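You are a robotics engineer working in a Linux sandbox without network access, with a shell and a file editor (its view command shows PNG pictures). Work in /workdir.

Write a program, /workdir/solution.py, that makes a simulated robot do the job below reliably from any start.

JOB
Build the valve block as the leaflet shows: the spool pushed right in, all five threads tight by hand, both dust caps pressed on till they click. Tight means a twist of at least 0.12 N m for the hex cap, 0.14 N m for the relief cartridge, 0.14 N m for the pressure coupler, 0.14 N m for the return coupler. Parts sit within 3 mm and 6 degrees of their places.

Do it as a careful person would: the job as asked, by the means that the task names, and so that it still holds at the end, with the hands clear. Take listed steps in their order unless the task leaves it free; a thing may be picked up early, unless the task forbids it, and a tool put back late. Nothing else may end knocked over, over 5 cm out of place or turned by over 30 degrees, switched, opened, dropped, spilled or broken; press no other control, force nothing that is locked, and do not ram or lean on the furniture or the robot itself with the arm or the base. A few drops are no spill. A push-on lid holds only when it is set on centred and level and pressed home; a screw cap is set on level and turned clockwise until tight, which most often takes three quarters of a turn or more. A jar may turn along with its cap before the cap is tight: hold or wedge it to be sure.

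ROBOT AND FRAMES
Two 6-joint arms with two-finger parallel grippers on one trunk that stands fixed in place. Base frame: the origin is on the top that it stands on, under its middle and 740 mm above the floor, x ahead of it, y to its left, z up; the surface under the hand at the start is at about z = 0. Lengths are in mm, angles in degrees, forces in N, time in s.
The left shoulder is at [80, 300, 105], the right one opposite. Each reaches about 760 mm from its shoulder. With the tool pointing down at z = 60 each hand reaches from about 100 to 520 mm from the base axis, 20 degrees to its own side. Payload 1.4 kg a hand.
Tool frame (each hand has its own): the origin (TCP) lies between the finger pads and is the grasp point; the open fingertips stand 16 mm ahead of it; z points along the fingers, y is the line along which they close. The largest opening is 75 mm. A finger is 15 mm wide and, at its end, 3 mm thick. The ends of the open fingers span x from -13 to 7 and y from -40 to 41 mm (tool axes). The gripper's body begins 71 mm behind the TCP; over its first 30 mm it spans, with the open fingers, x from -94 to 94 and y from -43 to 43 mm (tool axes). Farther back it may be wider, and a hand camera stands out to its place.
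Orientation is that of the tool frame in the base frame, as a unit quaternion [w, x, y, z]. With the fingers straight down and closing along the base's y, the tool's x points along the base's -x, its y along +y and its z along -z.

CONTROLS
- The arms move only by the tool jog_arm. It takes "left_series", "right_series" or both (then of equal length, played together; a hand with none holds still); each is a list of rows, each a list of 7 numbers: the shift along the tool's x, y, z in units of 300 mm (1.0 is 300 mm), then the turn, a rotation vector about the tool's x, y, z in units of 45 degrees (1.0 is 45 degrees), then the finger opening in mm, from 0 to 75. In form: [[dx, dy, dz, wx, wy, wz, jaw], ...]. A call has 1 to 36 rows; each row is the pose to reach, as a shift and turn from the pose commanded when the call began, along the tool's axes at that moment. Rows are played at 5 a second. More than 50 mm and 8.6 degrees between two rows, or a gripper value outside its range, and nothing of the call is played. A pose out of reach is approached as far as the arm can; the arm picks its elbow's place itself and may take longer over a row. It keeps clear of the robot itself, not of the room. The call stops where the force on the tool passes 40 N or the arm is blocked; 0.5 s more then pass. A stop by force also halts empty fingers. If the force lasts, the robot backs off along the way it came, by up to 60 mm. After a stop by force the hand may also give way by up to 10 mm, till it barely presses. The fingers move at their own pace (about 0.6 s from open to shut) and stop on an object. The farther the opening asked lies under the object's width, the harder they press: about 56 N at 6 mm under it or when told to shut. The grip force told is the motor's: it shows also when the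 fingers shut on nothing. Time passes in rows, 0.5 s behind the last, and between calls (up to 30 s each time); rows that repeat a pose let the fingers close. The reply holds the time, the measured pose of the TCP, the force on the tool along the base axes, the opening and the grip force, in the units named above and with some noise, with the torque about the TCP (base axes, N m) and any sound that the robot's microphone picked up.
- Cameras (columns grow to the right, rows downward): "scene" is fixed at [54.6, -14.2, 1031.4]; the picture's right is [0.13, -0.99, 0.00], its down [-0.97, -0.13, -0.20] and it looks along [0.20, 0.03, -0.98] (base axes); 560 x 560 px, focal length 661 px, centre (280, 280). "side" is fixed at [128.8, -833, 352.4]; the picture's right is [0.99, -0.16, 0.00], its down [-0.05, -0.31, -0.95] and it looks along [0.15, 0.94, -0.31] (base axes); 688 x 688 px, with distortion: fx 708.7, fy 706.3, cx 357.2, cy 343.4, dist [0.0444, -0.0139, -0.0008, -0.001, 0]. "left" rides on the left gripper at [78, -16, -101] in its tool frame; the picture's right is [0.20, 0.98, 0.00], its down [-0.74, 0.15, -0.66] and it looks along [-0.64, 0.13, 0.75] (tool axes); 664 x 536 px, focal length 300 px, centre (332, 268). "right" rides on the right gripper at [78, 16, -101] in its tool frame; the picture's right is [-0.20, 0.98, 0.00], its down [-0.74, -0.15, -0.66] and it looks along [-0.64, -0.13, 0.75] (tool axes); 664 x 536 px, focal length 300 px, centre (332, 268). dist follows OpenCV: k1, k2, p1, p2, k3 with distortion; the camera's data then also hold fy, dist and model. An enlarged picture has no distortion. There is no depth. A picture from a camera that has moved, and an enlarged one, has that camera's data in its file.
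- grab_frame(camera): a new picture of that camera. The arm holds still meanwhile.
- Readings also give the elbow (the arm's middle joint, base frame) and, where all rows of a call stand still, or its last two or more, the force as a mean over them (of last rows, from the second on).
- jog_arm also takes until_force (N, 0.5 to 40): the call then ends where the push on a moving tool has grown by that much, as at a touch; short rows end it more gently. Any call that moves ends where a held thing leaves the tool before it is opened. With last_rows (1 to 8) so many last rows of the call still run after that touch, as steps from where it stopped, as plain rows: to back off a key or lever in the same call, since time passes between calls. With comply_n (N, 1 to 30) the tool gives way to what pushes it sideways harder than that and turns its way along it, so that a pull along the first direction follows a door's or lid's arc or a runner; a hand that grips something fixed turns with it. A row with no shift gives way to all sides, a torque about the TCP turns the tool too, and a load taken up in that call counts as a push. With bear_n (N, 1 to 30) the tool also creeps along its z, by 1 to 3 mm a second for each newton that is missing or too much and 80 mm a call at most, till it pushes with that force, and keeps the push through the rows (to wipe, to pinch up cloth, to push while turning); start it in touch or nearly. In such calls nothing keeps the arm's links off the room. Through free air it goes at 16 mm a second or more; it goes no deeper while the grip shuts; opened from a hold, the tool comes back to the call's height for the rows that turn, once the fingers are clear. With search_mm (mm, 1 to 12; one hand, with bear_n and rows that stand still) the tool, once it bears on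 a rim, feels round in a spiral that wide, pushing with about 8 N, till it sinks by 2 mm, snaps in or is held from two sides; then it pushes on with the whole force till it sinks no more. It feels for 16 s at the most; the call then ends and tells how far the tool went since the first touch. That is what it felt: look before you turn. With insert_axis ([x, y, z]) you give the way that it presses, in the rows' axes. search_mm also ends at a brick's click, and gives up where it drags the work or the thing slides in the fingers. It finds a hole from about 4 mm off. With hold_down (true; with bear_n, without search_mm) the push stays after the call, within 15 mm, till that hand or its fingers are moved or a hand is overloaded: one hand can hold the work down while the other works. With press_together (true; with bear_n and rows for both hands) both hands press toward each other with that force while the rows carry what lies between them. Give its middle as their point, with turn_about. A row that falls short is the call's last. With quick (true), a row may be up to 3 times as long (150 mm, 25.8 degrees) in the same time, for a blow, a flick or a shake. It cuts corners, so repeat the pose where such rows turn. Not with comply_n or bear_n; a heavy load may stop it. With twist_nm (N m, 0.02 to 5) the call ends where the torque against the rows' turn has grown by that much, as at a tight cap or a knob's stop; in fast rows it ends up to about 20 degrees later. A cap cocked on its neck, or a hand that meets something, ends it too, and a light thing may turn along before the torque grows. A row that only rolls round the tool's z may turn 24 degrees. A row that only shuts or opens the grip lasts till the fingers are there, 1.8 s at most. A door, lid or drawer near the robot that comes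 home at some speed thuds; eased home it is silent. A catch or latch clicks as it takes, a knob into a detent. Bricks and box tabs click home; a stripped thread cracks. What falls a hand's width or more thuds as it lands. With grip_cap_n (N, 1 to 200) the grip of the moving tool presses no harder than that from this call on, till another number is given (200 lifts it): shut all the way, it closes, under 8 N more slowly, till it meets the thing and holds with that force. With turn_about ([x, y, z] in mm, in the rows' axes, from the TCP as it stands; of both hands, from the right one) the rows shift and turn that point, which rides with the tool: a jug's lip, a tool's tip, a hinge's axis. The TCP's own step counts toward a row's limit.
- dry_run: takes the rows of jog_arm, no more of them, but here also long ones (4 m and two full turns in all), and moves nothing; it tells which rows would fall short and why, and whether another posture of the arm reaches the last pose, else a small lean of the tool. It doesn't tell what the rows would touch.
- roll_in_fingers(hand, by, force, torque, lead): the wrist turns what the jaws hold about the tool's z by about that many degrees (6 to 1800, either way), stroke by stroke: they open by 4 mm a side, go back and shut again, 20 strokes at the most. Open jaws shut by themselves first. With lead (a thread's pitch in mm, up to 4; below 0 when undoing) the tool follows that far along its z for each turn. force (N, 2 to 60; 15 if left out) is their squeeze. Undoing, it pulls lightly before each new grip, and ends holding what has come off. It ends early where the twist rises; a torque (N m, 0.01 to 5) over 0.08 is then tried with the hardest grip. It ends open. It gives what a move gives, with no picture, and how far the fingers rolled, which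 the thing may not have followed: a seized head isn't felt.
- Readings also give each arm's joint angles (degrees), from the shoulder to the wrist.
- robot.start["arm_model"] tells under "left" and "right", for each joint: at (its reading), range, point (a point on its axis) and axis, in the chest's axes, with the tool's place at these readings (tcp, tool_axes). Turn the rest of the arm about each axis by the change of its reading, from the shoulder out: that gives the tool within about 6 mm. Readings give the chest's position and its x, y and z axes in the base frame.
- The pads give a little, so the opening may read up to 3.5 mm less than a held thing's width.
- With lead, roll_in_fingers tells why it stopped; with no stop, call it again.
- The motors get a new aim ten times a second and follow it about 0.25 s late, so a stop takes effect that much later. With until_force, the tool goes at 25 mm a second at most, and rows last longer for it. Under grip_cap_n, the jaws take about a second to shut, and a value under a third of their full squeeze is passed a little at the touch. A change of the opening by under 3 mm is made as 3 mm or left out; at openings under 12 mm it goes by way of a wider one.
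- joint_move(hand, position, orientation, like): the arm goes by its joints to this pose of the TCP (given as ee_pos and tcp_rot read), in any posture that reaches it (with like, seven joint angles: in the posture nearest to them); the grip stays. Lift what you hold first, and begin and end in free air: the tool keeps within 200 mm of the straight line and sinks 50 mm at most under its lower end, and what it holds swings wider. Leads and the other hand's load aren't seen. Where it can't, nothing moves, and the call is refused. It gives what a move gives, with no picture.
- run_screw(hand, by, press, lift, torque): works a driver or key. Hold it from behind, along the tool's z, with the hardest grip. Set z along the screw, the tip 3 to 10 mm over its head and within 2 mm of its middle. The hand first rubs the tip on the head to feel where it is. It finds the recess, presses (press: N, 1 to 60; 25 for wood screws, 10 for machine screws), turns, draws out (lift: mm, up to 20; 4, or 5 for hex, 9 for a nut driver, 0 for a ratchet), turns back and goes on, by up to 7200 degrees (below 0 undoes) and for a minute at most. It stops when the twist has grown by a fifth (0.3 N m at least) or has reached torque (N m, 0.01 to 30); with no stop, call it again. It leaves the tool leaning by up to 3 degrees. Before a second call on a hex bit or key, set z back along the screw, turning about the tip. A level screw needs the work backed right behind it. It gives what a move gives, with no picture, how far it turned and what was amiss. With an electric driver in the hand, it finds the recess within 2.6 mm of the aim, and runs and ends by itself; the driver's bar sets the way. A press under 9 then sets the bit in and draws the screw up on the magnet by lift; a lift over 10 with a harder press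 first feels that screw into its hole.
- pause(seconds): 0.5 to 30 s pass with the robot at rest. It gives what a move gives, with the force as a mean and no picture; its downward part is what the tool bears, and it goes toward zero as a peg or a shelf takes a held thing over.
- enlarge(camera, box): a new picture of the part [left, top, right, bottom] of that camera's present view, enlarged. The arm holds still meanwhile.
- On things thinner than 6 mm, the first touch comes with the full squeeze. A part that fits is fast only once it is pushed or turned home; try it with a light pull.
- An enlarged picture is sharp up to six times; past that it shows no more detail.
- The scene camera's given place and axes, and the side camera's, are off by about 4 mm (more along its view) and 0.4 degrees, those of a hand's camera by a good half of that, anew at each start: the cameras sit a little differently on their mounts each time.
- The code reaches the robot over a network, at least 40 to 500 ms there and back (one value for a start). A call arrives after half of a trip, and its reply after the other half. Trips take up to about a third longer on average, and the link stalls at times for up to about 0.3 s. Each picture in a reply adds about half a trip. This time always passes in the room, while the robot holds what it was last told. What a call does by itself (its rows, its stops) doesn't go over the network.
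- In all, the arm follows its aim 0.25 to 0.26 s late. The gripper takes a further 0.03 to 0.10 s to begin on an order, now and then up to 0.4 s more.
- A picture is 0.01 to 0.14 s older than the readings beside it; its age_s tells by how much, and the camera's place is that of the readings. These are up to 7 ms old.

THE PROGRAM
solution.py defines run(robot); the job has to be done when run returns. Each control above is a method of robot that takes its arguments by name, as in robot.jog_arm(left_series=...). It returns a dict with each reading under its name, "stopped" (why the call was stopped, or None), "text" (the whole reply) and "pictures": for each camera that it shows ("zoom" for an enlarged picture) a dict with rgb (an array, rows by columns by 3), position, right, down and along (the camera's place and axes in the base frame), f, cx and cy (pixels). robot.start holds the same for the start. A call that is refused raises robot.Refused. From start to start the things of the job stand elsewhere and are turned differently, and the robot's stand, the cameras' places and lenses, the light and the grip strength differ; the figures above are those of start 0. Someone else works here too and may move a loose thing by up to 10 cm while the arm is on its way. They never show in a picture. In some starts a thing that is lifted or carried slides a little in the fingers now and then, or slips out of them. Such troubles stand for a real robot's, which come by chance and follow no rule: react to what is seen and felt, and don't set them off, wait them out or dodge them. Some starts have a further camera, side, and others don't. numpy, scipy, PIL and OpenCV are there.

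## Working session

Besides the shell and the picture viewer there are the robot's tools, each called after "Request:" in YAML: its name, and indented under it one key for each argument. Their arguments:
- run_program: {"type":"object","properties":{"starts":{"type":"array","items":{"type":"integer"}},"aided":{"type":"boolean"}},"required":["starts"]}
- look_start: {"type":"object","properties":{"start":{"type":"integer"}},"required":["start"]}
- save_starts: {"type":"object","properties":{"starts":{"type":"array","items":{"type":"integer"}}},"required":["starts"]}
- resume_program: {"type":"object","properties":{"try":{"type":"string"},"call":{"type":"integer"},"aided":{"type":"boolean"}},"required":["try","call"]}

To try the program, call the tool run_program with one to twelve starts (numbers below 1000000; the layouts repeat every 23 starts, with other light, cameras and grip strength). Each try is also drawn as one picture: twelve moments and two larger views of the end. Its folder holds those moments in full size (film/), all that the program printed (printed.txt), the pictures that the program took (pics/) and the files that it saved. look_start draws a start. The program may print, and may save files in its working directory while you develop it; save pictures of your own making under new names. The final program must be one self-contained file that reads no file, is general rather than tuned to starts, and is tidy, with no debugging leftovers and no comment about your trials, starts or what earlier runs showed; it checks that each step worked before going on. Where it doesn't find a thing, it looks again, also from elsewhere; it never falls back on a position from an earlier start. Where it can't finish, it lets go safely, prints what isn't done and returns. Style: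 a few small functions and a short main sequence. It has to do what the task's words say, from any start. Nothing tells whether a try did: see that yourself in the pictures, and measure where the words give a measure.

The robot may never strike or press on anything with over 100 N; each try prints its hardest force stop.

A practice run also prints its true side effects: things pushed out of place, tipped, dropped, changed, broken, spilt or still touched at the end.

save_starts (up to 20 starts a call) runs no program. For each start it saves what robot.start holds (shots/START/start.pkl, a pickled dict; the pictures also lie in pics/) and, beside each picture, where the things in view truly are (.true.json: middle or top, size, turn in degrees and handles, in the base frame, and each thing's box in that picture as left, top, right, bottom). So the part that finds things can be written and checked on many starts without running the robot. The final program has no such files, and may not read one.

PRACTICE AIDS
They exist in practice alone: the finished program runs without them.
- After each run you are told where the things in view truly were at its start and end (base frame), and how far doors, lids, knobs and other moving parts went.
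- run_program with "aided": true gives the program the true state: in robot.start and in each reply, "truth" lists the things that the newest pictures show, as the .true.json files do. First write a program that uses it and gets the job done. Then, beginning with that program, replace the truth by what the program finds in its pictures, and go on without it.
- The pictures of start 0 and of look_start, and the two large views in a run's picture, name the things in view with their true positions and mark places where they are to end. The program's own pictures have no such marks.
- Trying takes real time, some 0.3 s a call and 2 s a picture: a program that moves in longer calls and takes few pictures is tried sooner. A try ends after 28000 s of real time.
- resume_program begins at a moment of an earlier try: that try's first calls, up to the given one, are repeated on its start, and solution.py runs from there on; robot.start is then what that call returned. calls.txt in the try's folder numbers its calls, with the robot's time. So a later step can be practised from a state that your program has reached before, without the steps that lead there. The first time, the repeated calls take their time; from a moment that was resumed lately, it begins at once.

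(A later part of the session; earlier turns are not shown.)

```bash
cd /workdir; tmp/L 015_start0 140 | grep -v "#[0-9]" | awk '!/stroke /{print}' | head -175
```

```text
1/0 true block [275. 30. 0. 0. 0. -90.]
14/5 block scene 0.82 0.86 [275. 26.8 1.2 -0.1 -0.7 -89.9]
18/5 calibrate left 0.83 [-15.6 1.5 -15.5 -2.7 3.4 -0.3]
21/6 calibrate left 0.78 [-3.3 1.5 5.5 0.5 0. -0.1]
24/6 calibrate left 0.85 [2.6 -0.6 1.3 -0.1 -0.2 0.1]
28/6 calibrate left 0.84 [1.6 -0.3 1.5 0.2 0.1 -0.]
32/7 calibrate left 0.79 [-1.3 0.5 -0.3 0.1 0. 0.2]
35/7 calibrate left 0.77 [-1.3 0.6 0.5 0.2 -0.4 -0.1]
39/7 calibrate left 0.8 [-0.5 -1.3 0.4 -0.4 -0.2 -0.]
43/8 calibrate left 0.92 [1.3 0.3 0.3 -0.2 -0.1 0.]
50/8 calibrate right 0.66 [-3.2 -4.9 -3.5 -3.8 0.7 -1.8]
53/9 calibrate right 0.79 [1.8 0.7 0.1 0.3 0.4 -0.2]
56/9 calibrate right 0.88 [-0.2 0.4 1.3 -0. 0. -0.1]
60/9 calibrate right 0.85 [-0.4 -1. -0.6 0. -0.1 0.1]
64/9 calibrate right 0.68 [1.7 -0.8 -0.6 -0. -0.3 -0.2]
68/10 calibrate right 0.65 [0.5 -1.2 0.9 -0. 0.2 0.1]
71/10 calibrate right 0.83 [-0.7 0.6 0.7 -0.4 0.3 -0.]
77/10 calibrate right 0.87 [0.6 0.1 -0.8 -0.1 -0.3 -0.]
88/12 leaflet [49. 237.8 17.9] 0.46172303
100/19 guess spring 0.54 [402.6 52.6 7.5]
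107/20 rivals [('spri', 1, 0.62), ('spri', 31, 0.45), ('spri', 29, 0.31), ('spri', 29, 0.29)]
107/20 guess relief cartridge 0.42 [137.1 13.6 13.]
110/22 rivals [('reli', 89, 0.74), ('popp', 90, 0.23), ('pres', 90, 0.21), ('pres', 91, 0.17)]
110/22 guess pressure coupler 0.32 [308.1 60.1 72.]
113/23 rivals [('pres', 91, 0.26), ('pres', 94, 0.26), ('pres', 90, 0.22), ('pres', 89, 0.2)]
113/23 guess spring 0.3 [194.1 31.6 7.5]
116/24 rivals [('spri', 90, 0.36), ('spri', 89, 0.35), ('spri', 30, 0.31), ('spri', 88, 0.3)]
116/24 guess pressure coupler 0.29 [306.6 -8.9 72.]
119/25 rivals [('pres', 90, 0.2), ('pres', 89, 0.19), ('pres', 88, 0.18), ('pres', 91, 0.18)]
119/25 guess pressure coupler 0.26 [239.1 -23.9 72.]
122/26 rivals [('hex ', 63, 0.2), ('pres', 90, 0.19), ('hex ', 0, 0.17), ('hex ', 177, 0.17)]
122/26 guess spool 0.24 [293.1 112.6 20.]
125/27 rivals [('spoo', 92, 0.22), ('spoo', 92, 0.14), ('pres', 88, 0.12), ('pres', 91, 0.12)]
125/27 guess spring 0.23 [213.6 42.1 67.5]
128/29 rivals [('spri', 88, 0.37), ('spri', 91, 0.36), ('spri', 1, 0.27), ('spri', 30, 0.24)]
128/29 guess pressure coupler 0.2 [194.1 -41.9 12.]
132/30 rivals [('popp', 0, 0.23), ('spoo', 91, 0.15), ('popp', 179, 0.14), ('pres', 88, 0.14)]
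132/30 guess pressure coupler 0.2 [245.1 94.6 72.]
135/32 rivals [('pres', 91, 0.19), ('spoo', 88, 0.19), ('pres', 91, 0.16), ('pres', 89, 0.16)]
135/32 guess pressure coupler 0.19 [347.1 -31.4 12.]
139/33 rivals [('popp', 90, 0.16), ('pres', 89, 0.14), ('hex ', 0, 0.14), ('spoo', 89, 0.14)]
139/33 guess blue dust cap 0.18 [210.6 180.1 11.]
142/34 rivals [('blue', 0, 0.14), ('blue', 61, 0.12), ('blue', 60, 0.12), ('blue', 60, 0.12)]
142/34 guess pressure coupler 0.18 [344.1 51.1 12.]
145/35 rivals [('pres', 92, 0.15), ('pres', 90, 0.13), ('pres', 90, 0.13), ('spoo', 89, 0.13)]
145/35 survey [273.6 28.6 60.] 34 513 0
159/40 guess pressure coupler 0.32 [248.1 -50.9 20.]
164/41 rivals [('pres', 87, 0.26), ('pres', 90, 0.21), ('spoo', 90, 0.14), ('pres', 89, 0.13)]
164/41 guess pressure coupler 0.32 [303.6 -50.9 20.]
168/43 rivals [('pres', 90, 0.28), ('pres', 90, 0.23), ('pres', 90, 0.15), ('spoo', 91, 0.15)]
168/43 guess blue dust cap 0.22 [233.1 -173.9 11.]
171/44 rivals [('popp', 89, 0.29), ('popp', 90, 0.21), ('popp', 2, 0.19), ('blue', 178, 0.17)]
171/44 guess blue dust cap 0.19 [303.6 -140.9 29.]
174/46 rivals [('blue', 0, 0.15), ('blue', 60, 0.12), ('blue', 60, 0.11), ('blue', 60, 0.11)]
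174/46 guess blue dust cap 0.17 [311.1 -286.4 29.8]
177/47 rivals [('blue', 1, 0.13), ('blue', 59, 0.13), ('blue', 62, 0.13), ('blue', 60, 0.12)]
177/47 guess pressure coupler 0.17 [342.6 -58.4 12.]
180/48 rivals [('pres', 90, 0.22), ('pres', 90, 0.17), ('pres', 88, 0.13), ('pres', 88, 0.12)]
180/48 guess spool 0.17 [248.1 -244.4 12.]
184/49 rivals [('pres', 88, 0.21), ('spoo', 90, 0.15), ('spoo', 89, 0.15), ('blue', 60, 0.14)]
184/49 survey [273.6 -61.4 8.] 28 479 3
198/54 guess hex cap 0.6 [324.6 249.1 18.5]
202/55 rivals [('hex ', 1, 0.68), ('hex ', 178, 0.34), ('hex ', 61, 0.28), ('hex ', 63, 0.28)]
202/55 guess hex cap 0.59 [380.1 195.1 9.5]
205/56 rivals [('hex ', 0, 0.71), ('hex ', 179, 0.36), ('hex ', 62, 0.24), ('hex ', 63, 0.22)]
205/56 guess poppet 0.39 [389.1 126.1 9.]
208/58 rivals [('popp', 1, 0.35), ('popp', 178, 0.22), ('popp', 90, 0.11), ('popp', 89, 0.11)]
208/58 guess pressure coupler 0.33 [305.1 103.6 20.]
211/59 rivals [('pres', 89, 0.24), ('pres', 90, 0.18), ('pres', 91, 0.18), ('spoo', 90, 0.17)]
211/59 guess pressure coupler 0.23 [299.1 316.6 12.]
213/60 rivals [('pres', 91, 0.15), ('spoo', 91, 0.14), ('pres', 88, 0.13), ('spoo', 89, 0.13)]
213/60 guess pressure coupler 0.19 [477.6 94.6 12.]
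216/61 rivals [('pres', 89, 0.17), ('pres', 90, 0.14), ('pres', 89, 0.14), ('spoo', 89, 0.13)]
216/61 guess pressure coupler 0.19 [479.1 183.1 12.]
219/62 rivals [('pres', 92, 0.2), ('pres', 87, 0.14), ('spoo', 90, 0.13), ('spoo', 89, 0.1)]
219/62 guess blue dust cap 0.15 [206.1 184.6 11.8]
221/63 rivals [('blue', 60, 0.12), ('blue', 61, 0.11), ('blue', 1, 0.11), ('blue', 62, 0.1)]
221/63 guess spool 0.15 [192.6 142.6 12.]
224/65 rivals [('spoo', 89, 0.11), ('spoo', 90, 0.1), ('pres', 87, 0.08), ('spoo', 89, 0.08)]
224/65 survey [318.6 118.6 8.] 22 451 3
230/66 guess pressure coupler 0.18 [83.1 228.1 12.]
233/67 rivals [('spoo', 92, 0.14), ('pres', 88, 0.13), ('spoo', 91, 0.12), ('pres', 89, 0.11)]
233/67 guess hex cap 0.15 [209.1 111.1 9.5]
236/69 rivals [('pres', 89, 0.21), ('pres', 90, 0.18), ('hex ', 0, 0.17), ('pres', 89, 0.16)]
236/69 guess spool 0.15 [35.1 234.1 12.]
239/70 rivals [('spoo', 89, 0.21), ('pres', 89, 0.11), ('spoo', 90, 0.11), ('pres', 90, 0.11)]
239/70 survey [183.6 118.6 0.] 7 429 5
247/73 guess red dust cap 0.86 [171.6 301.6 9.]
251/74 rivals [('red ', 0, 0.86), ('red ', 179, 0.52), ('red ', 90, 0.33), ('red ', 90, 0.29)]
251/74 guess blue dust cap 0.73 [221.1 352.6 11.]
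254/75 rivals [('blue', 0, 0.6), ('blue', 58, 0.39), ('blue', 60, 0.38), ('blue', 59, 0.34)]
254/75 guess pressure coupler 0.23 [285.6 331.6 12.]
257/77 rivals [('pres', 89, 0.19), ('pres', 92, 0.16), ('pres', 90, 0.15), ('pres', 90, 0.14)]
257/77 survey [273.6 253.6 9.] 21 422 5
271/81 guess return coupler 0.63 [410.1 -196.4 14.4]
277/83 rivals [('retu', 88, 0.83), ('spri', 89, 0.29), ('spri', 86, 0.29), ('pres', 89, 0.25)]
277/83 guess spring 0.45 [566.1 -133.4 10.]
280/84 rivals [('spri', 32, 0.42), ('spri', 0, 0.38), ('spri', 32, 0.32), ('spri', 90, 0.3)]
280/84 guess blue dust cap 0.17 [342.6 -142.4 11.]
282/85 rivals [('blue', 0, 0.17), ('blue', 60, 0.12), ('blue', 60, 0.11), ('blue', 60, 0.11)]
282/85 survey [363.6 -151.4 0.] 15 401 7
289/87 guess spool 0.6 [225.6 -220.4 23.]
292/88 rivals [('spoo', 90, 0.88), ('popp', 88, 0.19), ('popp', 88, 0.19), ('spoo', 92, 0.19)]
292/88 guess spool 0.19 [71.1 -259.4 12.]
295/89 rivals [('pres', 90, 0.14), ('spoo', 88, 0.14), ('spoo', 91, 0.14), ('spoo', 89, 0.13)]
295/89 guess blue dust cap 0.17 [209.1 -238.4 11.8]
299/90 rivals [('blue', 60, 0.21), ('pres', 89, 0.19), ('blue', 178, 0.18), ('blue', 1, 0.18)]
299/90 guess pressure coupler 0.16 [209.1 -262.4 12.]
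302/92 rivals [('pres', 90, 0.25), ('hex ', 1, 0.23), ('pres', 90, 0.21), ('hex ', 64, 0.2)]
302/92 survey [228.6 -196.4 11.] 9 386 9
307/93 guess pressure coupler 0.25 [27.6 -310.4 12.]
310/94 rivals [('pres', 87, 0.2), ('pres', 90, 0.19), ('pres', 90, 0.18), ('pres', 87, 0.17)]
310/94 guess pressure coupler 0.21 [84.6 -218.9 12.]
314/95 rivals [('pres', 88, 0.13), ('pres', 90, 0.12), ('spoo', 89, 0.12), ('pres', 89, 0.11)]
314/95 guess spool 0.18 [36.6 -260.9 12.]
317/97 rivals [('pres', 90, 0.16), ('spoo', 90, 0.15), ('pres', 90, 0.13), ('pres', 90, 0.13)]
317/97 survey [183.6 -196.4 0.] 9 377 10
323/98 guess pressure coupler 0.25 [524.1 -74.9 12.]
326/99 rivals [('pres', 90, 0.21), ('hex ', 0, 0.17), ('hex ', 64, 0.15), ('pres', 90, 0.14)]
326/99 guess spool 0.18 [518.1 -128.9 12.]
328/100 rivals [('pres', 89, 0.16), ('pres', 90, 0.16), ('spoo', 90, 0.13), ('pres', 89, 0.09)]
328/100 survey [453.6 28.6 0.] 6 368 10
332/101 guess pressure coupler 0.3 [476.1 85.6 12.]
334/102 rivals [('pres', 89, 0.2), ('hex ', 63, 0.15), ('hex ', 3, 0.15), ('reli', 90, 0.14)]
334/102 survey [453.6 73.6 0.] 1 362 10
345/103 survey [408.6 253.6 0.] 17 361 10
356/105 guess pressure coupler 0.36 [26.1 18.1 12.]
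360/106 rivals [('pres', 90, 0.32), ('pres', 90, 0.31), ('pres', 90, 0.26), ('pres', 89, 0.26)]
360/106 guess pressure coupler 0.31 [11.1 -37.4 12.]
363/108 rivals [('pres', 89, 0.22), ('pres', 90, 0.19), ('pres', 90, 0.18), ('pres', 90, 0.18)]
363/108 guess pressure coupler 0.26 [23.1 -38.9 12.]
367/109 rivals [('pres', 89, 0.2), ('pres', 88, 0.19), ('pres', 88, 0.17), ('pres', 90, 0.15)]
367/109 guess spool 0.19 [116.1 -355.4 12.]
370/110 rivals [('pres', 88, 0.15), ('spoo', 89, 0.12), ('spoo', 89, 0.11), ('spoo', 90, 0.11)]
370/110 survey [93.6 -106.4 0.] 9 344 10
377/112 guess pressure coupler 0.31 [281.1 -349.4 12.]
380/113 rivals [('pres', 90, 0.47), ('popp', 89, 0.24), ('popp', 90, 0.22), ('pres', 88, 0.2)]
380/113 guess spool 0.17 [411.6 -536.9 12.]
383/114 rivals [('spoo', 90, 0.11), ('spoo', 89, 0.11), ('pres', 90, 0.09), ('spoo', 90, 0.08)]
383/114 survey [273.6 -331.4 0.] 17 335 10
394/115 survey [273.6 388.6 0.] 16 318 11
402/117 guess pressure coupler 0.17 [-15.9 52.6 12.]
405/118 rivals [('pres', 89, 0.18), ('pres', 90, 0.17), ('pres', 89, 0.16), ('pres', 91, 0.12)]
405/118 guess pressure coupler 0.17 [27.6 270.1 12.]
408/119 rivals [('spoo', 91, 0.18), ('pres', 89, 0.17), ('spoo', 90, 0.16), ('pres', 89, 0.14)]
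408/119 survey [48.6 73.6 0.] 11 302 11
420/121 survey [318.6 -331.4 0.] 13 291 11
428/122 guess spool 0.27 [86.1 247.6 12.]
431/123 rivals [('spoo', 91, 0.24), ('pres', 88, 0.14), ('spoo', 89, 0.14), ('pres', 89, 0.13)]
431/123 guess pressure coupler 0.18 [24.6 283.6 12.]
435/125 rivals [('pres', 91, 0.13), ('pres', 88, 0.12), ('pres', 92, 0.11), ('pres', 90, 0.11)]
435/125 guess pressure coupler 0.15 [113.1 412.6 12.]
438/126 rivals [('hex ', 61, 0.14), ('spoo', 89, 0.12), ('pres', 91, 0.12), ('pres', 89, 0.11)]
438/126 survey [93.6 253.6 0.] 10 278 11
449/127 guess pressure coupler 0.2 [83.1 345.1 12.]
451/128 rivals [('pres', 87, 0.17), ('spoo', 90, 0.14), ('spoo', 91, 0.12), ('pres', 93, 0.12)]
451/128 guess pressure coupler 0.17 [83.1 373.6 12.]
454/129 rivals [('pres', 87, 0.19), ('hex ', 0, 0.14), ('pres', 88, 0.13), ('spoo', 91, 0.13)]
454/129 survey [138.6 343.6 0.] 5 268 11
463/130 guess pressure coupler 0.15 [89.1 -350.9 12.]
466/131 rivals [('spoo', 89, 0.12), ('spoo', 91, 0.12), ('pres', 89, 0.11), ('pres', 88, 0.1)]
466/131 survey [183.6 -331.4 0.] 9 263 11
473/133 survey [453.6 -241.4 0.] 6 254 11
484/134 guess spool 0.15 [152.1 567.1 12.]
487/135 rivals [('spoo', 90, 0.1), ('spoo', 90, 0.08), ('spoo', 89, 0.08), ('pres', 90, 0.05)]
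487/135 survey [138.6 388.6 0.] 4 248 11
487/135 part spring 0.62 [-23.9 127.6 6.9] 1 [0.1 -0.4 -1.1]
487/135 part relief cartridge 0.74 [11.9 -135.9 14.5] 89 [-0.1 -0.9 1.5]
487/135 part pressure coupler 0.26 [-32.3 34.4 71.3] 91 [-407.3 29.4 59.3]
487/135 part pressure coupler 0.2 [25.5 44.8 72.1] 91 [-349.5 39.8 60.1]
487/135 part hex cap 0.2 [51.3 -28.5 70.7] 63 [219.3 -133.5 60.7]
487/135 part spring 0.37 [-5.6 -77.8 14.5] 88 [-1.6 2.2 7.5]
487/135 part poppet 0.23 [73.3 -77.8 9.6] 0 [0.3 -0.8 0.6]
487/135 part pressure coupler 0.26 [86.5 -32.6 20.3] 88 [-288.5 -37.6 8.3]
487/135 part pressure coupler 0.28 [79.7 29.9 20.3] 90 [-295.3 24.9 8.3]
```

```bash
cd /workdir && tmp/L 015_start0 125 | grep -v "#[0-9]" | sed -n '/memory/,$p' | sed 's/^[0-9]*\/[0-9]* //' | awk '/^stroke /{n++; if(n%6!=1 && !/True/) next} {print}' | head -230
```

```text
memory 309
== poppet at CV1
rivals [('popp', 2, 0.48), ('popp', 177, 0.31), ('popp', 89, 0.19), ('popp', 88, 0.17)]
direct left 25.240322948139838
move left 25 True pitch 0.0
pre 0.9 [-0.3 0.6 -0.]
grip 14.0 15.1
in hand 0.91 [-0.5 -1.2 -0.6] 0.8 14.0
register 0.65 [-0.3 0.9 -0.1]
in hand 0.9 [0.2 -0.1 -0.2] 0.1 14.0
set_in -8.6 1.5
above [0.2 -0.1 1.8 -0. 0.2]
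feed F 0 stride 4 sway 0 [-0.1 0.1 -3. 0.1 0.1] [0.9, -1.9, 0.7]
feed F 0 stride 4.0 sway 0 [-0. -0.1 -6.6 -0.1 -0.1] [1.1, -2.9, 2.8]
register 0.69 [-0.2 0.4 0.6]
in hand 0.87 [-0.1 0. 0.1] 0.3 14.0
set_in 6.1 0.4
register 0.84 [-0.7 0.4 -0.]
look_in [0.48, 0.19] [14.1 1.2 0.5] [([-52, -28, 27], 0), ([73, -77, 9], 0)]
== poppet at CV2
rivals [('popp', 1, 0.38), ('popp', 178, 0.24), ('pres', 92, 0.18), ('pres', 89, 0.15)]
direct left 30.12129804932012
move left 30 True pitch 15.0
pre 0.79 [0.1 0.6 -0.2]
grip 14.0 15.1
in hand 0.9 [-0.2 -1. -1.] 0.2 14.0
register 0.85 [-0.7 0.4 -0.]
in hand 0.91 [-0.1 0. 0.1] 0.1 14.0
set_in -9.2 1.0
above [0.6 0.2 1.9 0.1 0.3]
feed F 0 stride 4 sway 0 [-0.3 -0.2 -3. -0.1 0.1] [0.4, -0.9, 0.6]
feed F 0 stride 4.0 sway 0 [-0.1 -0.1 -7.7 0. -0.3] [0.0, -0.6, 1.3]
register 0.87 [0.4 0.5 0.1]
in hand 0.89 [0. 0. -0.] 0.1 14.0
set_in 7.6 0.7
register 0.82 [-0.6 0.1 0.3]
look_in [0.41, 0.36] [10.4 1.6 1.4] [([-52, -28, 27], 0), ([-2, -28, 27], 0)]
== spring at CV1
rivals [('spri', 3, 0.49), ('spri', 27, 0.34), ('spri', 29, 0.23), ('spri', 29, 0.22)]
direct left 27.09001197480552
move left 27 True pitch 15.0
pre 0.84 [0.6 -0.4 -0.9]
grip 12.5 14.0
in hand 0.65 [-0.3 -0.6 -0.1] 4.9 12.5
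register 0.62 [-0.3 0.9 -0.2]
in hand 0.65 [-0. 0. -0.2] 0.4 12.5
set_in -8.0 1.8
above [-0.5 -0.3 1.6 -0. 0.4]
feed F 0 stride 4 sway 0 [1.1 -0.3 -1.6 -0.1 -0.2] [-1.3, 0.2, -0.3]
feed F 0 stride 3.4 sway 0 [-0.2 0.7 -5.6 0.1 0.1] [-1.4, 0.6, 1.7]
register 0.64 [0.3 0.5 0.1]
in hand 0.74 [0.3 -0.1 -0.6] 0.6 12.5
set_in 5.0 1.0
register 0.92 [-0.6 0.1 0.1]
look_in [0.36, 0.25] [11.3 1.2 0.5] [([-53, -28, 44], 0), ([-4, -80, 7], 90)]
== spring at CV2
rivals [('spri', 1, 0.29), ('spri', 29, 0.26), ('spri', 29, 0.25), ('spri', 29, 0.2)]
direct left inf
!! setback neither hand can take the spring to its place
register 0.9 [-0.7 -0.2 0.2]
look_in [0.31, 0.24] [10. 1. 0.9] [([-53, -28, 44], 0), ([-4, -80, 7], 90)]
== hex cap at CV1
rivals [('hex ', 1, 0.81), ('hex ', 179, 0.36), ('hex ', 63, 0.22), ('hex ', 63, 0.2)]
direct left 7.5702688992359715
move left 8 True pitch 0.0
pre 0.84 [-0.2 1.3 -0.1]
grip 21.0 22.0
in hand 0.82 [-0. -1.2 0.4] 1.1 21.0
register 0.72 [-0.1 0.6 0.1]
in hand 0.83 [0.1 -0.1 -0.2] 0.3 21.0
set_in -5.6 2.7
above [-0.1 0. 4.3 0.2 -0.1]
feed F 0 stride 4 sway 0 [-3.2 -2.9 1.8 -0.3 0.7] [1.9, -1.0, 4.8]
feed F 1 stride 1.5 sway 1.5 [-2.1 -3.5 1.9 -0.5 0.3] [-1.1, 1.9, 0.6]
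feed F 2 stride 1.5 sway 3.0 [-0.6 -0.5 0.3 -0.1 0.3] [-0.7, -0.7, 0.1]
feed F 2 stride 2.4 sway 0 [-0.5 -0.6 -0.1 -0.4 -0.] [1.8, -3.1, 6.0]
feed F 3 stride 1.5 sway 1.5 [-0.9 0.3 0.1 0.1 -0.1] [-0.7, 0.5, 4.2]
feed F 4 stride 1.5 sway 3.0 [-1.6 1. 0.1 0.3 0.2] [-1.6, 1.3, 3.3]
register 0.72 [-1.5 -0.5 0.1]
in hand 0.73 [0.3 0.2 0.4] 1.3 21.0
set_in 0.2 1.8
register 0.83 [-0.9 0.3 0.2]
look_in [0.86, 0.87] [1.2 0.7 0.2] [([-222, 50, 18], 0), ([-53, -27, 68], 0)]
strokes left 50 0.0 180
register 0.79 [-0.7 0.6 -0.6]
stroke 180 1.9 21.5 21.5 False [2. -0.3 2.4]
stroke 180 6.4 21.5 21.5 False [2. -0.2 1.]
stop: stopped in row 3 (left hand): the torque grew by the amount asked; the commanded pose is now the measured one
stroke 5 7.2 21.5 21.5 True [1.4 0.5 0.5]
stop: stopped in row 20 (left hand): the torque grew by the amount asked; the commanded pose is now the measured one
tighten 4.8 20.7 True 21.0 [-0.06, -0.09, -0.04]
register 0.83 [-0.7 -0.5 0.1]
look_in [0.82, 0.81] [6.3 0.2 0.3] [([-222, 50, 18], 0), ([-52, -28, 62], 0)]
strokes left 43 0.0 180
register 0.8 [-0.8 0.6 -0.7]
stop: stopped in row 2 (left hand): the torque grew by the amount asked; the commanded pose is now the measured one
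stroke 1 6.3 21.5 21.5 True [-0.2 0.3 2.1]
stop: stopped in row 4 (left hand): the torque grew by the amount asked; the commanded pose is now the measured one
tighten 0.6 0.6 True 21.0 [-0.01, 0.0, 0.0]
register 0.84 [-0.6 -0.4 -0.]
look_in [0.8, 0.79] [7.6 0.5 0.1] [([-222, 50, 18], 0), ([-52, -28, 62], 0)]
== hex cap at CV2
rivals [('hex ', 2, 0.82), ('hex ', 179, 0.39), ('hex ', 64, 0.28), ('hex ', 62, 0.27)]
direct left 27.880471185174542
move left 28 True pitch 15.0
pre 0.84 [0.3 1.2 -0.5]
grip 21.2 22.0
in hand 0.68 [0. -0. -0.3] 1.3 21.2
register 0.73 [-0.4 0.3 -0.]
in hand 0.64 [0.1 -0. -0.1] 0.3 21.2
set_in -8.1 1.4
above [-0.3 0.1 3.2 0.1 -0.2]
feed F 0 stride 4 sway 0 [-0.4 -0.3 -0.8 -0.1 -0.2] [0.4, 0.7, 2.6]
feed F 0 stride 2.2 sway 0 [-0.4 -0.4 -0.8 -0. -0.1] [1.2, -0.8, 5.0]
feed F 1 stride 1.5 sway 1.5 [-0.3 -0.2 -0.5 0. -0.1] [-1.3, 2.5, 0.9]
feed F 2 stride 1.5 sway 3.0 [-0.3 -0.4 -0.5 -0. -0.2] [-2.4, 1.6, 2.1]
feed F 3 stride 1.5 sway 4.5 [-0.7 -0.3 -0.3 -0.1 0.1] [-0.5, 0.3, 3.7]
feed F 4 stride 1.5 sway 4.5 [-0.7 -0.2 -0.4 -0. -0.] [-2.6, 1.0, 2.5]
register 0.73 [-0.6 -0.2 -0.1]
in hand 0.65 [-0.1 0.1 1.1] 0.0 21.0
set_in 1.4 0.6
register 0.75 [-0.8 -0.2 0.4]
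look_in [0.83, 0.84] [1.1 0.6 0.1] [([-2, -28, 68], 0), ([-52, -28, 62], 0)]
strokes right 48 0.0 180
register 0.78 [-0.3 -0.1 0.3]
stroke 179 3.4 21.5 21.5 False [0.5 -0.6 3.1]
stop: stopped in row 17 (right hand): the torque grew by the amount asked; the commanded pose is now the measured on
stroke 111 6.8 21.5 21.5 True [-1.2 1.3 3.6]
tighten 110.6 134.7 False 21.0 [0.09, 0.2, 0.17]
stop: stopped in row 8 (right hand): the torque grew by the amount asked; the commanded pose is now the measured one
stroke 40 7.0 23.5 21.2 True [-3.2 1.1 2.3]
stop: stopped in row 24 (right hand): the torque grew by the amount asked; the commanded pose is now the measured on
tighten 40.3 59.6 True 20.8 [-0.03, -0.04, 0.02]
register 0.77 [-1. -0. 0.2]
look_in [0.82, 0.79] [7.5 0.3 0.8] [([-2, -28, 62], 0), ([-52, -28, 62], 0)]
== relief cartridge at RV
rivals [('reli', 90, 0.05), ('spoo', 90, 0.05), ('spoo', 90, 0.03), ('reli', 89, 0.03)]
guess relief cartridge 0.42 [155.4 66.4 13.]
rivals [('reli', 89, 0.7), ('popp', 90, 0.25), ('popp', 86, 0.24), ('popp', 0, 0.23)]
guess pressure coupler 0.27 [297.9 -2.6 72.]
rivals [('pres', 88, 0.19), ('pres', 89, 0.17), ('pres', 90, 0.16), ('pres', 90, 0.16)]
guess pressure coupler 0.23 [284.4 -46.1 12.]
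rivals [('pres', 91, 0.18), ('spoo', 91, 0.17), ('hex ', 63, 0.17), ('pres', 90, 0.17)]
guess pressure coupler 0.22 [213.9 -47.6 12.]
rivals [('pres', 91, 0.19), ('pres', 90, 0.17), ('pres', 90, 0.17), ('spoo', 90, 0.16)]
guess spool 0.18 [383.4 -5.6 12.]
rivals [('pres', 90, 0.16), ('pres', 90, 0.15), ('spoo', 90, 0.12), ('spoo', 89, 0.11)]
guess spool 0.18 [362.4 -46.1 12.]
rivals [('pres', 89, 0.15), ('spoo', 89, 0.14), ('pres', 89, 0.13), ('spoo', 90, 0.12)]
guess pressure coupler 0.18 [318.9 -125.6 12.]
rivals [('blue', 60, 0.14), ('blue', 60, 0.13), ('hex ', 65, 0.13), ('pres', 90, 0.11)]
guess pressure coupler 0.17 [23.4 46.9 12.]
rivals [('pres', 89, 0.22), ('pres', 91, 0.21), ('spoo', 90, 0.18), ('pres', 89, 0.11)]
guess spool 0.16 [428.4 -13.1 12.]
rivals [('pres', 89, 0.13), ('spoo', 90, 0.11), ('pres', 92, 0.08), ('spoo', 90, 0.08)]
guess blue dust cap 0.15 [287.4 -142.1 11.8]
rivals [('blue', 59, 0.12), ('blue', 61, 0.11), ('blue', 0, 0.1), ('blue', 61, 0.1)]
survey [128.4 18.4 0.] 35 513 6
rivals [('reli', 89, 0.72), ('popp', 90, 0.29), ('popp', 88, 0.26), ('spri', 91, 0.22)]
direct right 49.435064573288926
move right 49 True pitch 70.0
pre 0.78 [-0.4 1.2 -0.8]
grip 18.2 18.0
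in hand 0.83 [-1. 0.2 0.6] 1.6 18.2
register 0.79 [0.3 -1.6 -0.2]
in hand 0.88 [-0.6 -0.1 0.6] 0.1 18.2
set_in -1.8 1.6
above [0.2 0.5 2.9 0. 0.1]
feed F 0 stride 4 sway 0 [-0.1 -1. -2.4 0.1 0.2] [-0.1, -0.5, -0.2]
feed F 0 stride 7.4 sway 0 [1. -0. -11.1 -0. -0.7] [0.3, 0.3, -0.1]
feed F 0 stride 3.9 sway 0 [-0. 0. -14.2 0.1 0.4] [1.2, -1.7, 1.3]
feed F 2 stride 1.5 sway 0.0 [0.3 0.3 -14.4 0. 0.3] [-1.9, -3.6, 3.6]
feed F 4 stride 1.5 sway 0.0 [0.7 0.2 -14.8 0. 0.2] [0.6, -1.4, 5.4]
register 0.74 [-0.5 0.7 1.]
in hand 0.89 [-0.2 0.1 0.1] 0.3 18.2
set_in 14.0 0.4
register 0.64 [0.3 -0.6 0.]
look_in [0.88, 0.89, 0.79] [14.5 0.6 0.] [([50, -28, 75], 0)]
strokes right 35 0.0 180
register 0.52 [-0.1 -0.1 0.4]
stroke 180 19.0 18.5 18.5 False [-1.8 -0.1 1.9]
stop: stopped in row 25 (right hand): the torque grew by the amount asked; the commanded pose is now the measured on
stroke 164 20 18.5 18.5 True [-2.5 0.2 3.1]
tighten 0.0 23.4 False 18.0 [0.12, -0.07, 0.3]
stop: stopped in row 2 (right hand): the torque grew by the amount asked; the commanded pose is now the measured one
stroke 2 20 18.5 18.5 True [1.1 -0.2 1.6]
stop: stopped in row 3 (right hand): the torque grew by the amount asked; the commanded pose is now the measured one
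tighten 1.6 2.2 True 18.0 [0.11, -0.09, 0.0]
register 0.62 [0.4 0. 0.4]
look_in [0.9, 0.78, 0.39] [20.5 0.5 0.3] [([50, -28, 69], 0)]
== spool at the side bore
rivals [('spoo', 89, 0.82), ('popp', 89, 0.23), ('popp', 90, 0.22), ('pres', 89, 0.19)]
direct right 42.744282522475935
move right 43 True pitch 55.0
pre 0.7 [-0.4 1.7 0.4]
grip 23.0 24.0
in hand 0.62 [0.5 -0.3 0.2] 0.7 23.0
register 0.33 [-0.7 -0.5 -0.5]
in hand 0.62 [0. 0.1 -0.] 0.2 23.0
set_in -10.1 5.1
above [-0.9 0.5 3. -0. 0.2]
feed F 0 stride 4 sway 0 [-1.3 1.1 -1.7 0.2 0.1] [-1.1, -1.3, -1.1]
feed F 0 stride 6.3 sway 0 [3.7 -0.3 -3.3 0.4 -0.9] [-1.2, -4.0, -0.6]
feed F 0 stride 2.3 sway 0 [1.5 -0.7 -4.8 0. -0.5] [1.2, -0.4, -0.3]
feed F 0 stride 2.2 sway 0 [0.7 -1.2 -4.5 0.1 -0.5] [-1.3, -2.2, -1.1]
feed F 2 stride 1.5 sway 1.5 [-3.1 -0.5 -11.6 -0.6 1.3] [-3.1, -0.1, -1.8]
feed F 2 stride 10 sway 0 [-4.2 -1.1 -27.6 -0.5 1.8] [-2.1, -1.8, -2.6]
feed F 2 stride 10 sway 0 [-1.9 -1.8 -37.2 -0.3 0.4] [-2.5, -4.5, -2.4]
feed F 2 stride 10 sway 0 [-0.8 -1.6 -49. -0.5 0.4] [-2.4, -1.7, -2.6]
feed F 2 stride 10 sway 0 [-1. -1.4 -62.9 -0.6 0.7] [-2.9, -2.7, -1.7]
feed F 2 stride 8.1 sway 0 [-0.6 -1.8 -72.4 -0.7 0.5] [-3.1, -4.3, -1.3]
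feed F 4 stride 1.5 sway 0.0 [-0.1 -1.9 -72.7 -0.6 0.2] [-1.9, -7.4, -1.5]
feed F 6 stride 1.5 sway 0.0 [-0.7 -2.4 -74.1 -0.5 0.3] [0.2, -7.9, -0.1]
feed F 8 stride 1.5 sway 0.0 [-0.3 -2.5 -74.8 -0.5 0.1] [-0.6, -12.1, -0.3]
feed F 12 stride 1.5 sway 0.0 [-0.8 -2.6 -75.3 -0.5 0.1] [-3.5, -15.8, -0.9]
register 0.43 [1.3 -1.2 -1.4]
in hand 0.66 [-0.2 -0.2 -0.3] 0.5 23.0
set_in 74.1 0.8
register 0.61 [-0.3 -0.3 -0.6]
look_in [0.67, 0.16, 0.19, 0.25, 0.16, 0.23, 0.2] [70.1 0.3 0.6] [([58, 0, 38], 90)]
== pressure coupler at P
rivals [('pres', 90, 0.49), ('popp', 90, 0.25), ('popp', 90, 0.24), ('pres', 88, 0.21)]
direct right 52.820680673988434
move right 53 True pitch 70.0
pre 0.56 [0.7 -0.3 -0.6]
grip 15.0 16.0
in hand 0.62 [-0.5 0.1 -0.4] 0.8 15.0
register 0.19 [0.1 -1.1 -0.4]
in hand 0.66 [-0.1 0.1 0.1] 0.3 15.0
set_in -6.7 2.6
```

```bash
cd /workdir && tmp/L 015_start0 125 | grep -v "#[0-9]" | sed -n '/== pressure/,$p' | sed 's/^[0-9]*\/[0-9]* //' | grep -v "^stop: stopped in row" | head -130; tmp/L 015_start0 | grep -E "==|end|down " | cut -c1-50; tmp/L 015_start1 | tail -5
```

```text
== pressure coupler at P
rivals [('pres', 90, 0.49), ('popp', 90, 0.25), ('popp', 90, 0.24), ('pres', 88, 0.21)]
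direct right 52.820680673988434
move right 53 True pitch 70.0
pre 0.56 [0.7 -0.3 -0.6]
grip 15.0 16.0
in hand 0.62 [-0.5 0.1 -0.4] 0.8 15.0
register 0.19 [0.1 -1.1 -0.4]
in hand 0.66 [-0.1 0.1 0.1] 0.3 15.0
set_in -6.7 2.6
above [1.6 -0.4 0.3 -0.1 -0.2]
feed F 0 stride 4 sway 0 [-0.4 0.3 -1.4 -0. 0.1] [0.5, 0.5, 1.5]
feed F 0 stride 3.6 sway 0 [-1. 0.6 -3.4 0.2 0.3] [-0.3, 1.4, 1.4]
feed F 0 stride 1.6 sway 0 [-1. 0.7 -3.6 0.2 0.3] [0.7, 1.3, 2.2]
feed F 1 stride 1.5 sway 0.0 [-1.1 0.2 -3.5 0.2 0.3] [0.4, 0.1, 2.4]
feed F 2 stride 1.5 sway 0.0 [-1.1 0.2 -3.9 0.1 0.2] [0.9, 1.1, 2.6]
feed F 3 stride 1.5 sway 0.0 [-1.1 0.3 -4.3 0.2 0.3] [-0.7, 1.3, 4.9]
register 0.3 [0. 0.1 -1.5]
in hand 0.47 [-0.1 -0.2 0.4] 0.7 15.0
set_in 4.3 0.9
register 0.59 [0.6 -0.3 0.2]
look_in [0.71, 0.72] [3.2 0.4 0.5] [([-30, 29, 78], 0)]
strokes left 39 0.0 180
register 0.59 [0.3 0.1 -0.3]
stroke 179 4.0 15.2 15.2 False [2. 0.8 1.]
stroke 179 4.7 15.2 15.2 False [-1.9 1.3 -2.7]
stroke 179 5.5 15.2 15.2 False [-1.7 0.9 -2.4]
stroke 179 6.2 15.2 15.2 False [-1.8 1.2 -2.8]
stroke 179 7.0 15.2 15.2 False [-1. 1.4 -2.5]
stroke 179 7.7 15.2 15.2 False [-1.9 1.5 -2.7]
stroke 179 8.4 15.2 15.2 False [-2.7 1.5 -2.4]
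stroke 178 9.2 15.2 15.2 True [-1.8 1.1 -1.8]
tighten 0.2 2.8 True 14.8 [0.02, -0.1, 0.03]
register 0.51 [0.1 -0.3 0.4]
look_in [0.72, 0.69] [9.4 0.1 0.5] [([-30, 29, 72], 0)]
== return coupler at T
rivals [('retu', 87, 0.86), ('spri', 89, 0.32), ('retu', 90, 0.32), ('spri', 90, 0.27)]
direct right 23.176611332657785
move right 23 True pitch 45.0
pre 0.76 [0.3 -0.5 -0.1]
grip 28.2 28.8
in hand 0.76 [-1.1 0.9 0.3] 0.2 28.2
register 0.52 [-0.4 -0.3 1.1]
in hand 0.82 [-0.3 -0.1 0.3] 0.1 28.2
set_in -9.2 3.9
above [0. 0.4 1.8 0.3 -0.4]
feed F 0 stride 4 sway 0 [0.9 1.4 0.1 0.2 -0.4] [-1.3, 0.2, 0.0]
feed F 0 stride 3.6 sway 0 [-0.1 0.4 -1.2 -0.4 -0.1] [-1.5, -0.8, 0.2]
feed F 0 stride 2.0 sway 0 [-0.1 0.4 -0.7 -0.3 -0.] [1.0, 0.2, -1.8]
feed F 1 stride 1.5 sway 1.5 [1.1 0.5 -2.6 -0.2 -0.5] [-7.2, -0.2, -2.5]
feed F 1 stride 2.4 sway 0 [1. 0.8 -3. -0.1 -0.4] [0.1, -0.2, 1.2]
feed F 2 stride 1.5 sway 1.5 [0.7 -0. -3.2 -0.3 -0.2] [-4.5, -0.1, -0.9]
feed F 3 stride 1.5 sway 0.0 [0.6 0.1 -3.4 -0.2 -0.2] [-0.9, -0.6, 1.4]
feed F 4 stride 1.5 sway 0.0 [0.5 0.2 -3.5 -0.2 -0.2] [0.1, 0.3, 2.8]
register 0.51 [-0.5 0.1 0.5]
in hand 0.82 [0.2 0.3 -0.1] 0.4 28.0
set_in 2.8 0.1
register 0.35 [-0.2 0.3 -0.1]
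look_in [0.8, 0.81] [2.9 0.5 0.2] [([30, 29, 83], 0)]
strokes right 72 15.0 160
register 0.31 [0.6 -0. -0.8]
stroke 160 3.5 28.8 28.8 False [0.3 0.5 0.9]
stroke 159 4.2 28.8 28.8 False [0.7 0.5 -1.2]
stroke 160 4.9 28.8 28.8 False [0.3 0.2 -1.5]
stroke 159 5.5 28.8 28.8 False [0.2 0.3 -0.9]
stroke 159 6.2 28.8 28.8 False [1.3 0.5 -1.3]
stroke 160 6.9 28.8 28.8 False [0.9 0.5 -1.7]
stroke 160 7.5 28.8 28.8 False [-0.3 0.2 -1.3]
stroke 159 8.2 28.8 28.8 False [0.2 0.5 -0.3]
stroke 160 8.9 28.8 28.8 False [1.1 0.4 -1.1]
stroke 5 8.9 28.8 28.8 True [3.1 -0.9 -2.7]
tighten 4.8 27.7 False 28.5 [-0.11, 0.2, 0.41]
stroke 3 8.9 28.8 28.8 True [0.4 -0.8 -0.3]
tighten 3.1 25.7 False 28.5 [-0.07, 0.17, 0.41]
stroke 5 8.9 28.8 28.5 True [-0.4 -0.7 0.]
tighten 4.7 4.8 True 28.2 [0.02, -0.04, 0.0]
register 0.43 [-0.4 -0.7 0.3]
look_in [0.78, 0.75] [8.7 0.8 0.2] [([30, 29, 77], 0)]
== red dust cap at P
rivals [('red ', 1, 0.87), ('red ', 179, 0.51), ('red ', 89, 0.29), ('red ', 90, 0.28)]
direct left 14.824161009192318
move left 15 True pitch 15.0
pre 0.79 [0.6 1.1 0.2]
grip 23.0 23.8
in hand 0.79 [-1.9 -0.7 -0.2] 1.3 23.0
register 0.52 [-0.5 0.2 0.4]
in hand 0.8 [0.1 -0.1 -0.1] 0.2 23.0
set_in -7.9 1.1
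above [-0.4 0.5 2.1 -0.1 -0.1]
feed F 0 stride 4 sway 0 [0.7 1. 1.8 0.2 -0.5] [0.3, -0.7, 0.8]
feed F 1 stride 1.5 sway 1.5 [-0.4 0.3 -0.4 -0.1 -0.] [-0.7, 1.4, -0.3]
feed F 1 stride 3.4 sway 0 [-0. -0.3 -3.4 -0.1 0.] [0.6, 0.2, 1.7]
feed F 1 stride 4.4 sway 0 [-0.1 -0.1 -8.2 -0.2 0.2] [1.1, -0.9, 1.3]
feed F 1 stride 7.2 sway 0 [0.2 0. -12.9 -0. -0.1] [-1.1, 3.6, 1.4]
feed F 1 stride 3.1 sway 0 [0.1 0.4 -12.9 0.1 0.] [-0.7, -0.9, 3.6]
feed F 3 stride 1.5 sway 1.5 [0.3 -0.4 -12.9 -0.1 -0.2] [-0.7, 1.4, 2.0]
feed F 5 stride 1.5 sway 1.5 [0. -0.5 -13.4 -0.1 -0.2] [-2.4, 1.8, 3.3]
feed F 7 stride 1.5 sway 1.5 [-0.1 -0.7 -13.8 -0.3 0.1] [-3.3, 2.5, 5.6]
stop: None ['heard: snap']
feed F 9 stride 1.5 sway 1.5 [-0.4 -0.9 -14.8 -0.4 0.2] [-2.5, 2.4, 7.0]
register 0.51 [1. -0. 0.4]
in hand 0.8 [0. 0. -0.4] 0.7 23.0
set_in 14.1 0.2
register 0.44 [-0.5 0.1 1.1]
look_in [0.86, 0.83, 0.19] [14. 0.4 0.2] [([-30, 29, 88], 0)]
== blue dust cap at T
rivals [('blue', 0, 0.5), ('blue', 58, 0.28), ('blue', 61, 0.28), ('blue', 59, 0.28)]
direct left 11.583892594821627
move left 12 True pitch 15.0
pre 0.57 [0.1 -0.9 1.2]
grip 24.5 25.8
in hand 0.57 [0.2 -0.9 0.2] 0.9 24.5
register 0.45 [-0.4 -0. -0.4]
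in hand 0.53 [0.5 -0.3 -0.8] 0.6 24.5
set_in -8.0 0.9
above [-0.3 0.1 2.8 -0. 0.]
feed F 0 stride 4 sway 0 [0.2 0.3 1.8 0.1 -0.1] [0.2, -1.9, 0.7]
feed F 1 stride 1.5 sway 1.5 [-0.4 -1. -0.7 -0.5 0.3] [-5.0, 5.6, -3.8]
feed F 1 stride 3.7 sway 0 [-0.3 -0.6 -1.3 -0.2 0.] [0.2, -1.2, 2.3]
feed F 2 stride 1.5 sway 1.5 [-1.2 -1.2 -4.7 -0.7 0.5] [-1.8, 2.1, -1.7]
feed F 2 stride 5.2 sway 0 [-1.1 -0.7 -7.9 -0.2 0.2] [1.5, -2.9, 3.0]
feed F 2 stride 3.1 sway 0 [-1. -0.7 -7.7 -0.1 0.1] [2.3, -1.8, 4.0]
feed F 4 stride 1.5 sway 1.5 [-0.9 -1. -8.2 -0.6 0.4] [-0.6, 0.3, 3.3]
feed F 6 stride 1.5 sway 1.5 [-1. -1. -8.6 -0.5 0.3] [-2.6, 2.4, 4.5]
feed F 8 stride 1.5 sway 1.5 [-1. -1. -8.8 -0.4 0.3] [-2.5, 2.6, 5.0]
stop: None ['heard: snap']
feed F 12 stride 1.5 sway 1.5 [-1.2 -1.2 -10.2 -0.6 0.5] [-2.5, 1.8, 9.7]
register 0.44 [-0. -1. 1.2]
in hand 0.52 [-0. 0.1 -0.3] 0.3 24.5
set_in 8.7 1.3
487/135 == poppet at CV1
542/140 #97 down poppet at CV1
542/140 == poppet at CV2
595/146 #107 down poppet at CV2
595/146 == spring at CV1
647/150 #117 down spring at CV1
647/150 == spring at CV2
726/185 #121 down spring at CV2
726/185 == hex cap at CV1
1072/195 == hex cap at CV2
1435/203 == relief cartridge at RV
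1808/239 == spool at the side bore
1897/246 == pressure coupler at P
2208/256 == return coupler at T
2635/269 == red dust cap at P
2723/273 == blue dust cap at T
2807/276 end
523/126 survey [17.1 267.1 0.] 4 215 20
536/128 #83 tile
536/128 survey [152.1 -407.9 0.] 1 211 20
537/128 !! giving up row 9 steps farther than a row can; nothing moved
540/128 end
```

```bash
cd /workdir && tail -c 1500 runs/015_start1/calls.txt; cat /sys/fs/cgroup/memory.max; free -m; cat > tmp/S <<'E'
#!/usr/bin/env python3
import sys,cv2,numpy as np,os
run,cols,w=sys.argv[1],int(sys.argv[2]),int(sys.argv[3])
if os.path.exists('/workdir/tmp/o.png'): os.remove('/workdir/tmp/o.png')
ims=[]
for n in sys.argv[4:]:
    r,n=(n.split(':') if ':' in n else (run,n))
    ims.append(cv2.resize(cv2.imread('/workdir/runs/%s/d%03d.jpg'%(r,int(n))),(w,w*536//664),interpolation=cv2.INTER_AREA))
ims+=[ims[0]*0]*(-len(ims)%cols)
cv2.imwrite('/workdir/tmp/o.png',np.vstack([np.hstack(ims[i:i+cols]) for i in range(0,len(ims),cols)]))
E
chmod +x tmp/S; tmp/L 015_start0 | grep "#" | sed -n '1,12p;112,122p'; tmp/S 015_start0 4 420 2 3 8 11 118 96 97 106 107 116 117 121
```

```text
99 217.9 s jog_arm
100 218.3 s enlarge
101 220.3 s enlarge
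102 222.3 s enlarge
103 226.9 s jog_arm
104 230.4 s jog_arm
105 230.7 s enlarge
106 233.1 s enlarge
107 239.1 s jog_arm
108 239.4 s enlarge
109 245.3 s jog_arm
110 248.8 s jog_arm
111 249.1 s enlarge
112 251.7 s enlarge
113 253.2 s enlarge
114 254.6 s enlarge
115 259.5 s jog_arm
116 263.4 s jog_arm
117 263.7 s enlarge
118 264.6 s enlarge
119 270.6 s jog_arm
120 274.5 s jog_arm
121 274.8 s enlarge
122 276.8 s enlarge
123 278.4 s enlarge
124 279.9 s enlarge
125 281.4 s enlarge
126 286.6 s jog_arm
127 291.9 s jog_arm
128 292.2 s enlarge
129 298.2 s jog_arm
130 302.7 s jog_arm
131 303.0 s enlarge
132 309.1 s jog_arm
133 314.1 s jog_arm
134 314.5 s enlarge
135 322.5 s jog_arm
136 322.9 s enlarge
137 324.3 s enlarge
138 325.9 s enlarge
139 327.8 s enlarge
140 331.3 s jog_arm
141 331.7 s enlarge
142 332.4 s enlarge
143 337.5 s jog_arm
144 341.4 s jog_arm
145 341.7 s enlarge
146 343.4 s enlarge
147 344.9 s enlarge
148 350.1 s jog_arm
149 351.2 s jog_arm
150 351.5 s enlarge
151 353.1 s enlarge
152 355.8 s jog_arm
153 356.2 s enlarge
154 357.9 s jog_arm
155 361.4 s jog_arm
156 361.8 s enlarge
157 364.3 s jog_arm
158 366.9 s jog_arm
159 367.3 s enlarge
160 372.3 s jog_arm
161 373.4 s jog_arm
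162 373.7 s enlarge
163 374.8 s enlarge
164 377.2 s jog_arm
165 385.8 s jog_arm
166 386.1 s enlarge
167 395.8 s jog_arm
168 396.9 s jog_arm
169 397.2 s enlarge
170 399.1 s jog_arm
171 400.1 s jog_arm
172 401.2 s jog_arm
173 402.7 s jog_arm
               total        used        free      shared  buff/cache   available
Mem:            3984         323        3700          13         169        3661
Swap:              0           0           0
14/5 #1 block 0.86
88/12 #2 leaflet
88/12 #3 leaflet
93/12 #4 tile
107/20 #5 spring 0.62
110/22 #6 relief cartridge 0.74
113/23 #7 pressure coupler 0.26
116/24 #8 spring 0.36
119/25 #9 pressure coupler 0.20
122/26 #10 hex cap 0.20
125/27 #11 spool 0.22
128/29 #12 spring 0.37
621/149 #112 hand 0.65
629/149 #113 block 0.64
631/149 #114 hand 0.74
640/149 #115 block 0.92
641/150 #116 port 0.36
647/150 #117 down spring at CV1
656/152 #118 spring 0.29
719/184 #119 block 0.90
721/185 #120 port 0.31
726/185 #121 down spring at CV2
730/187 #122 hex cap 0.81cat: /sys/fs/cgroup/memory.max: No such file or directory
```

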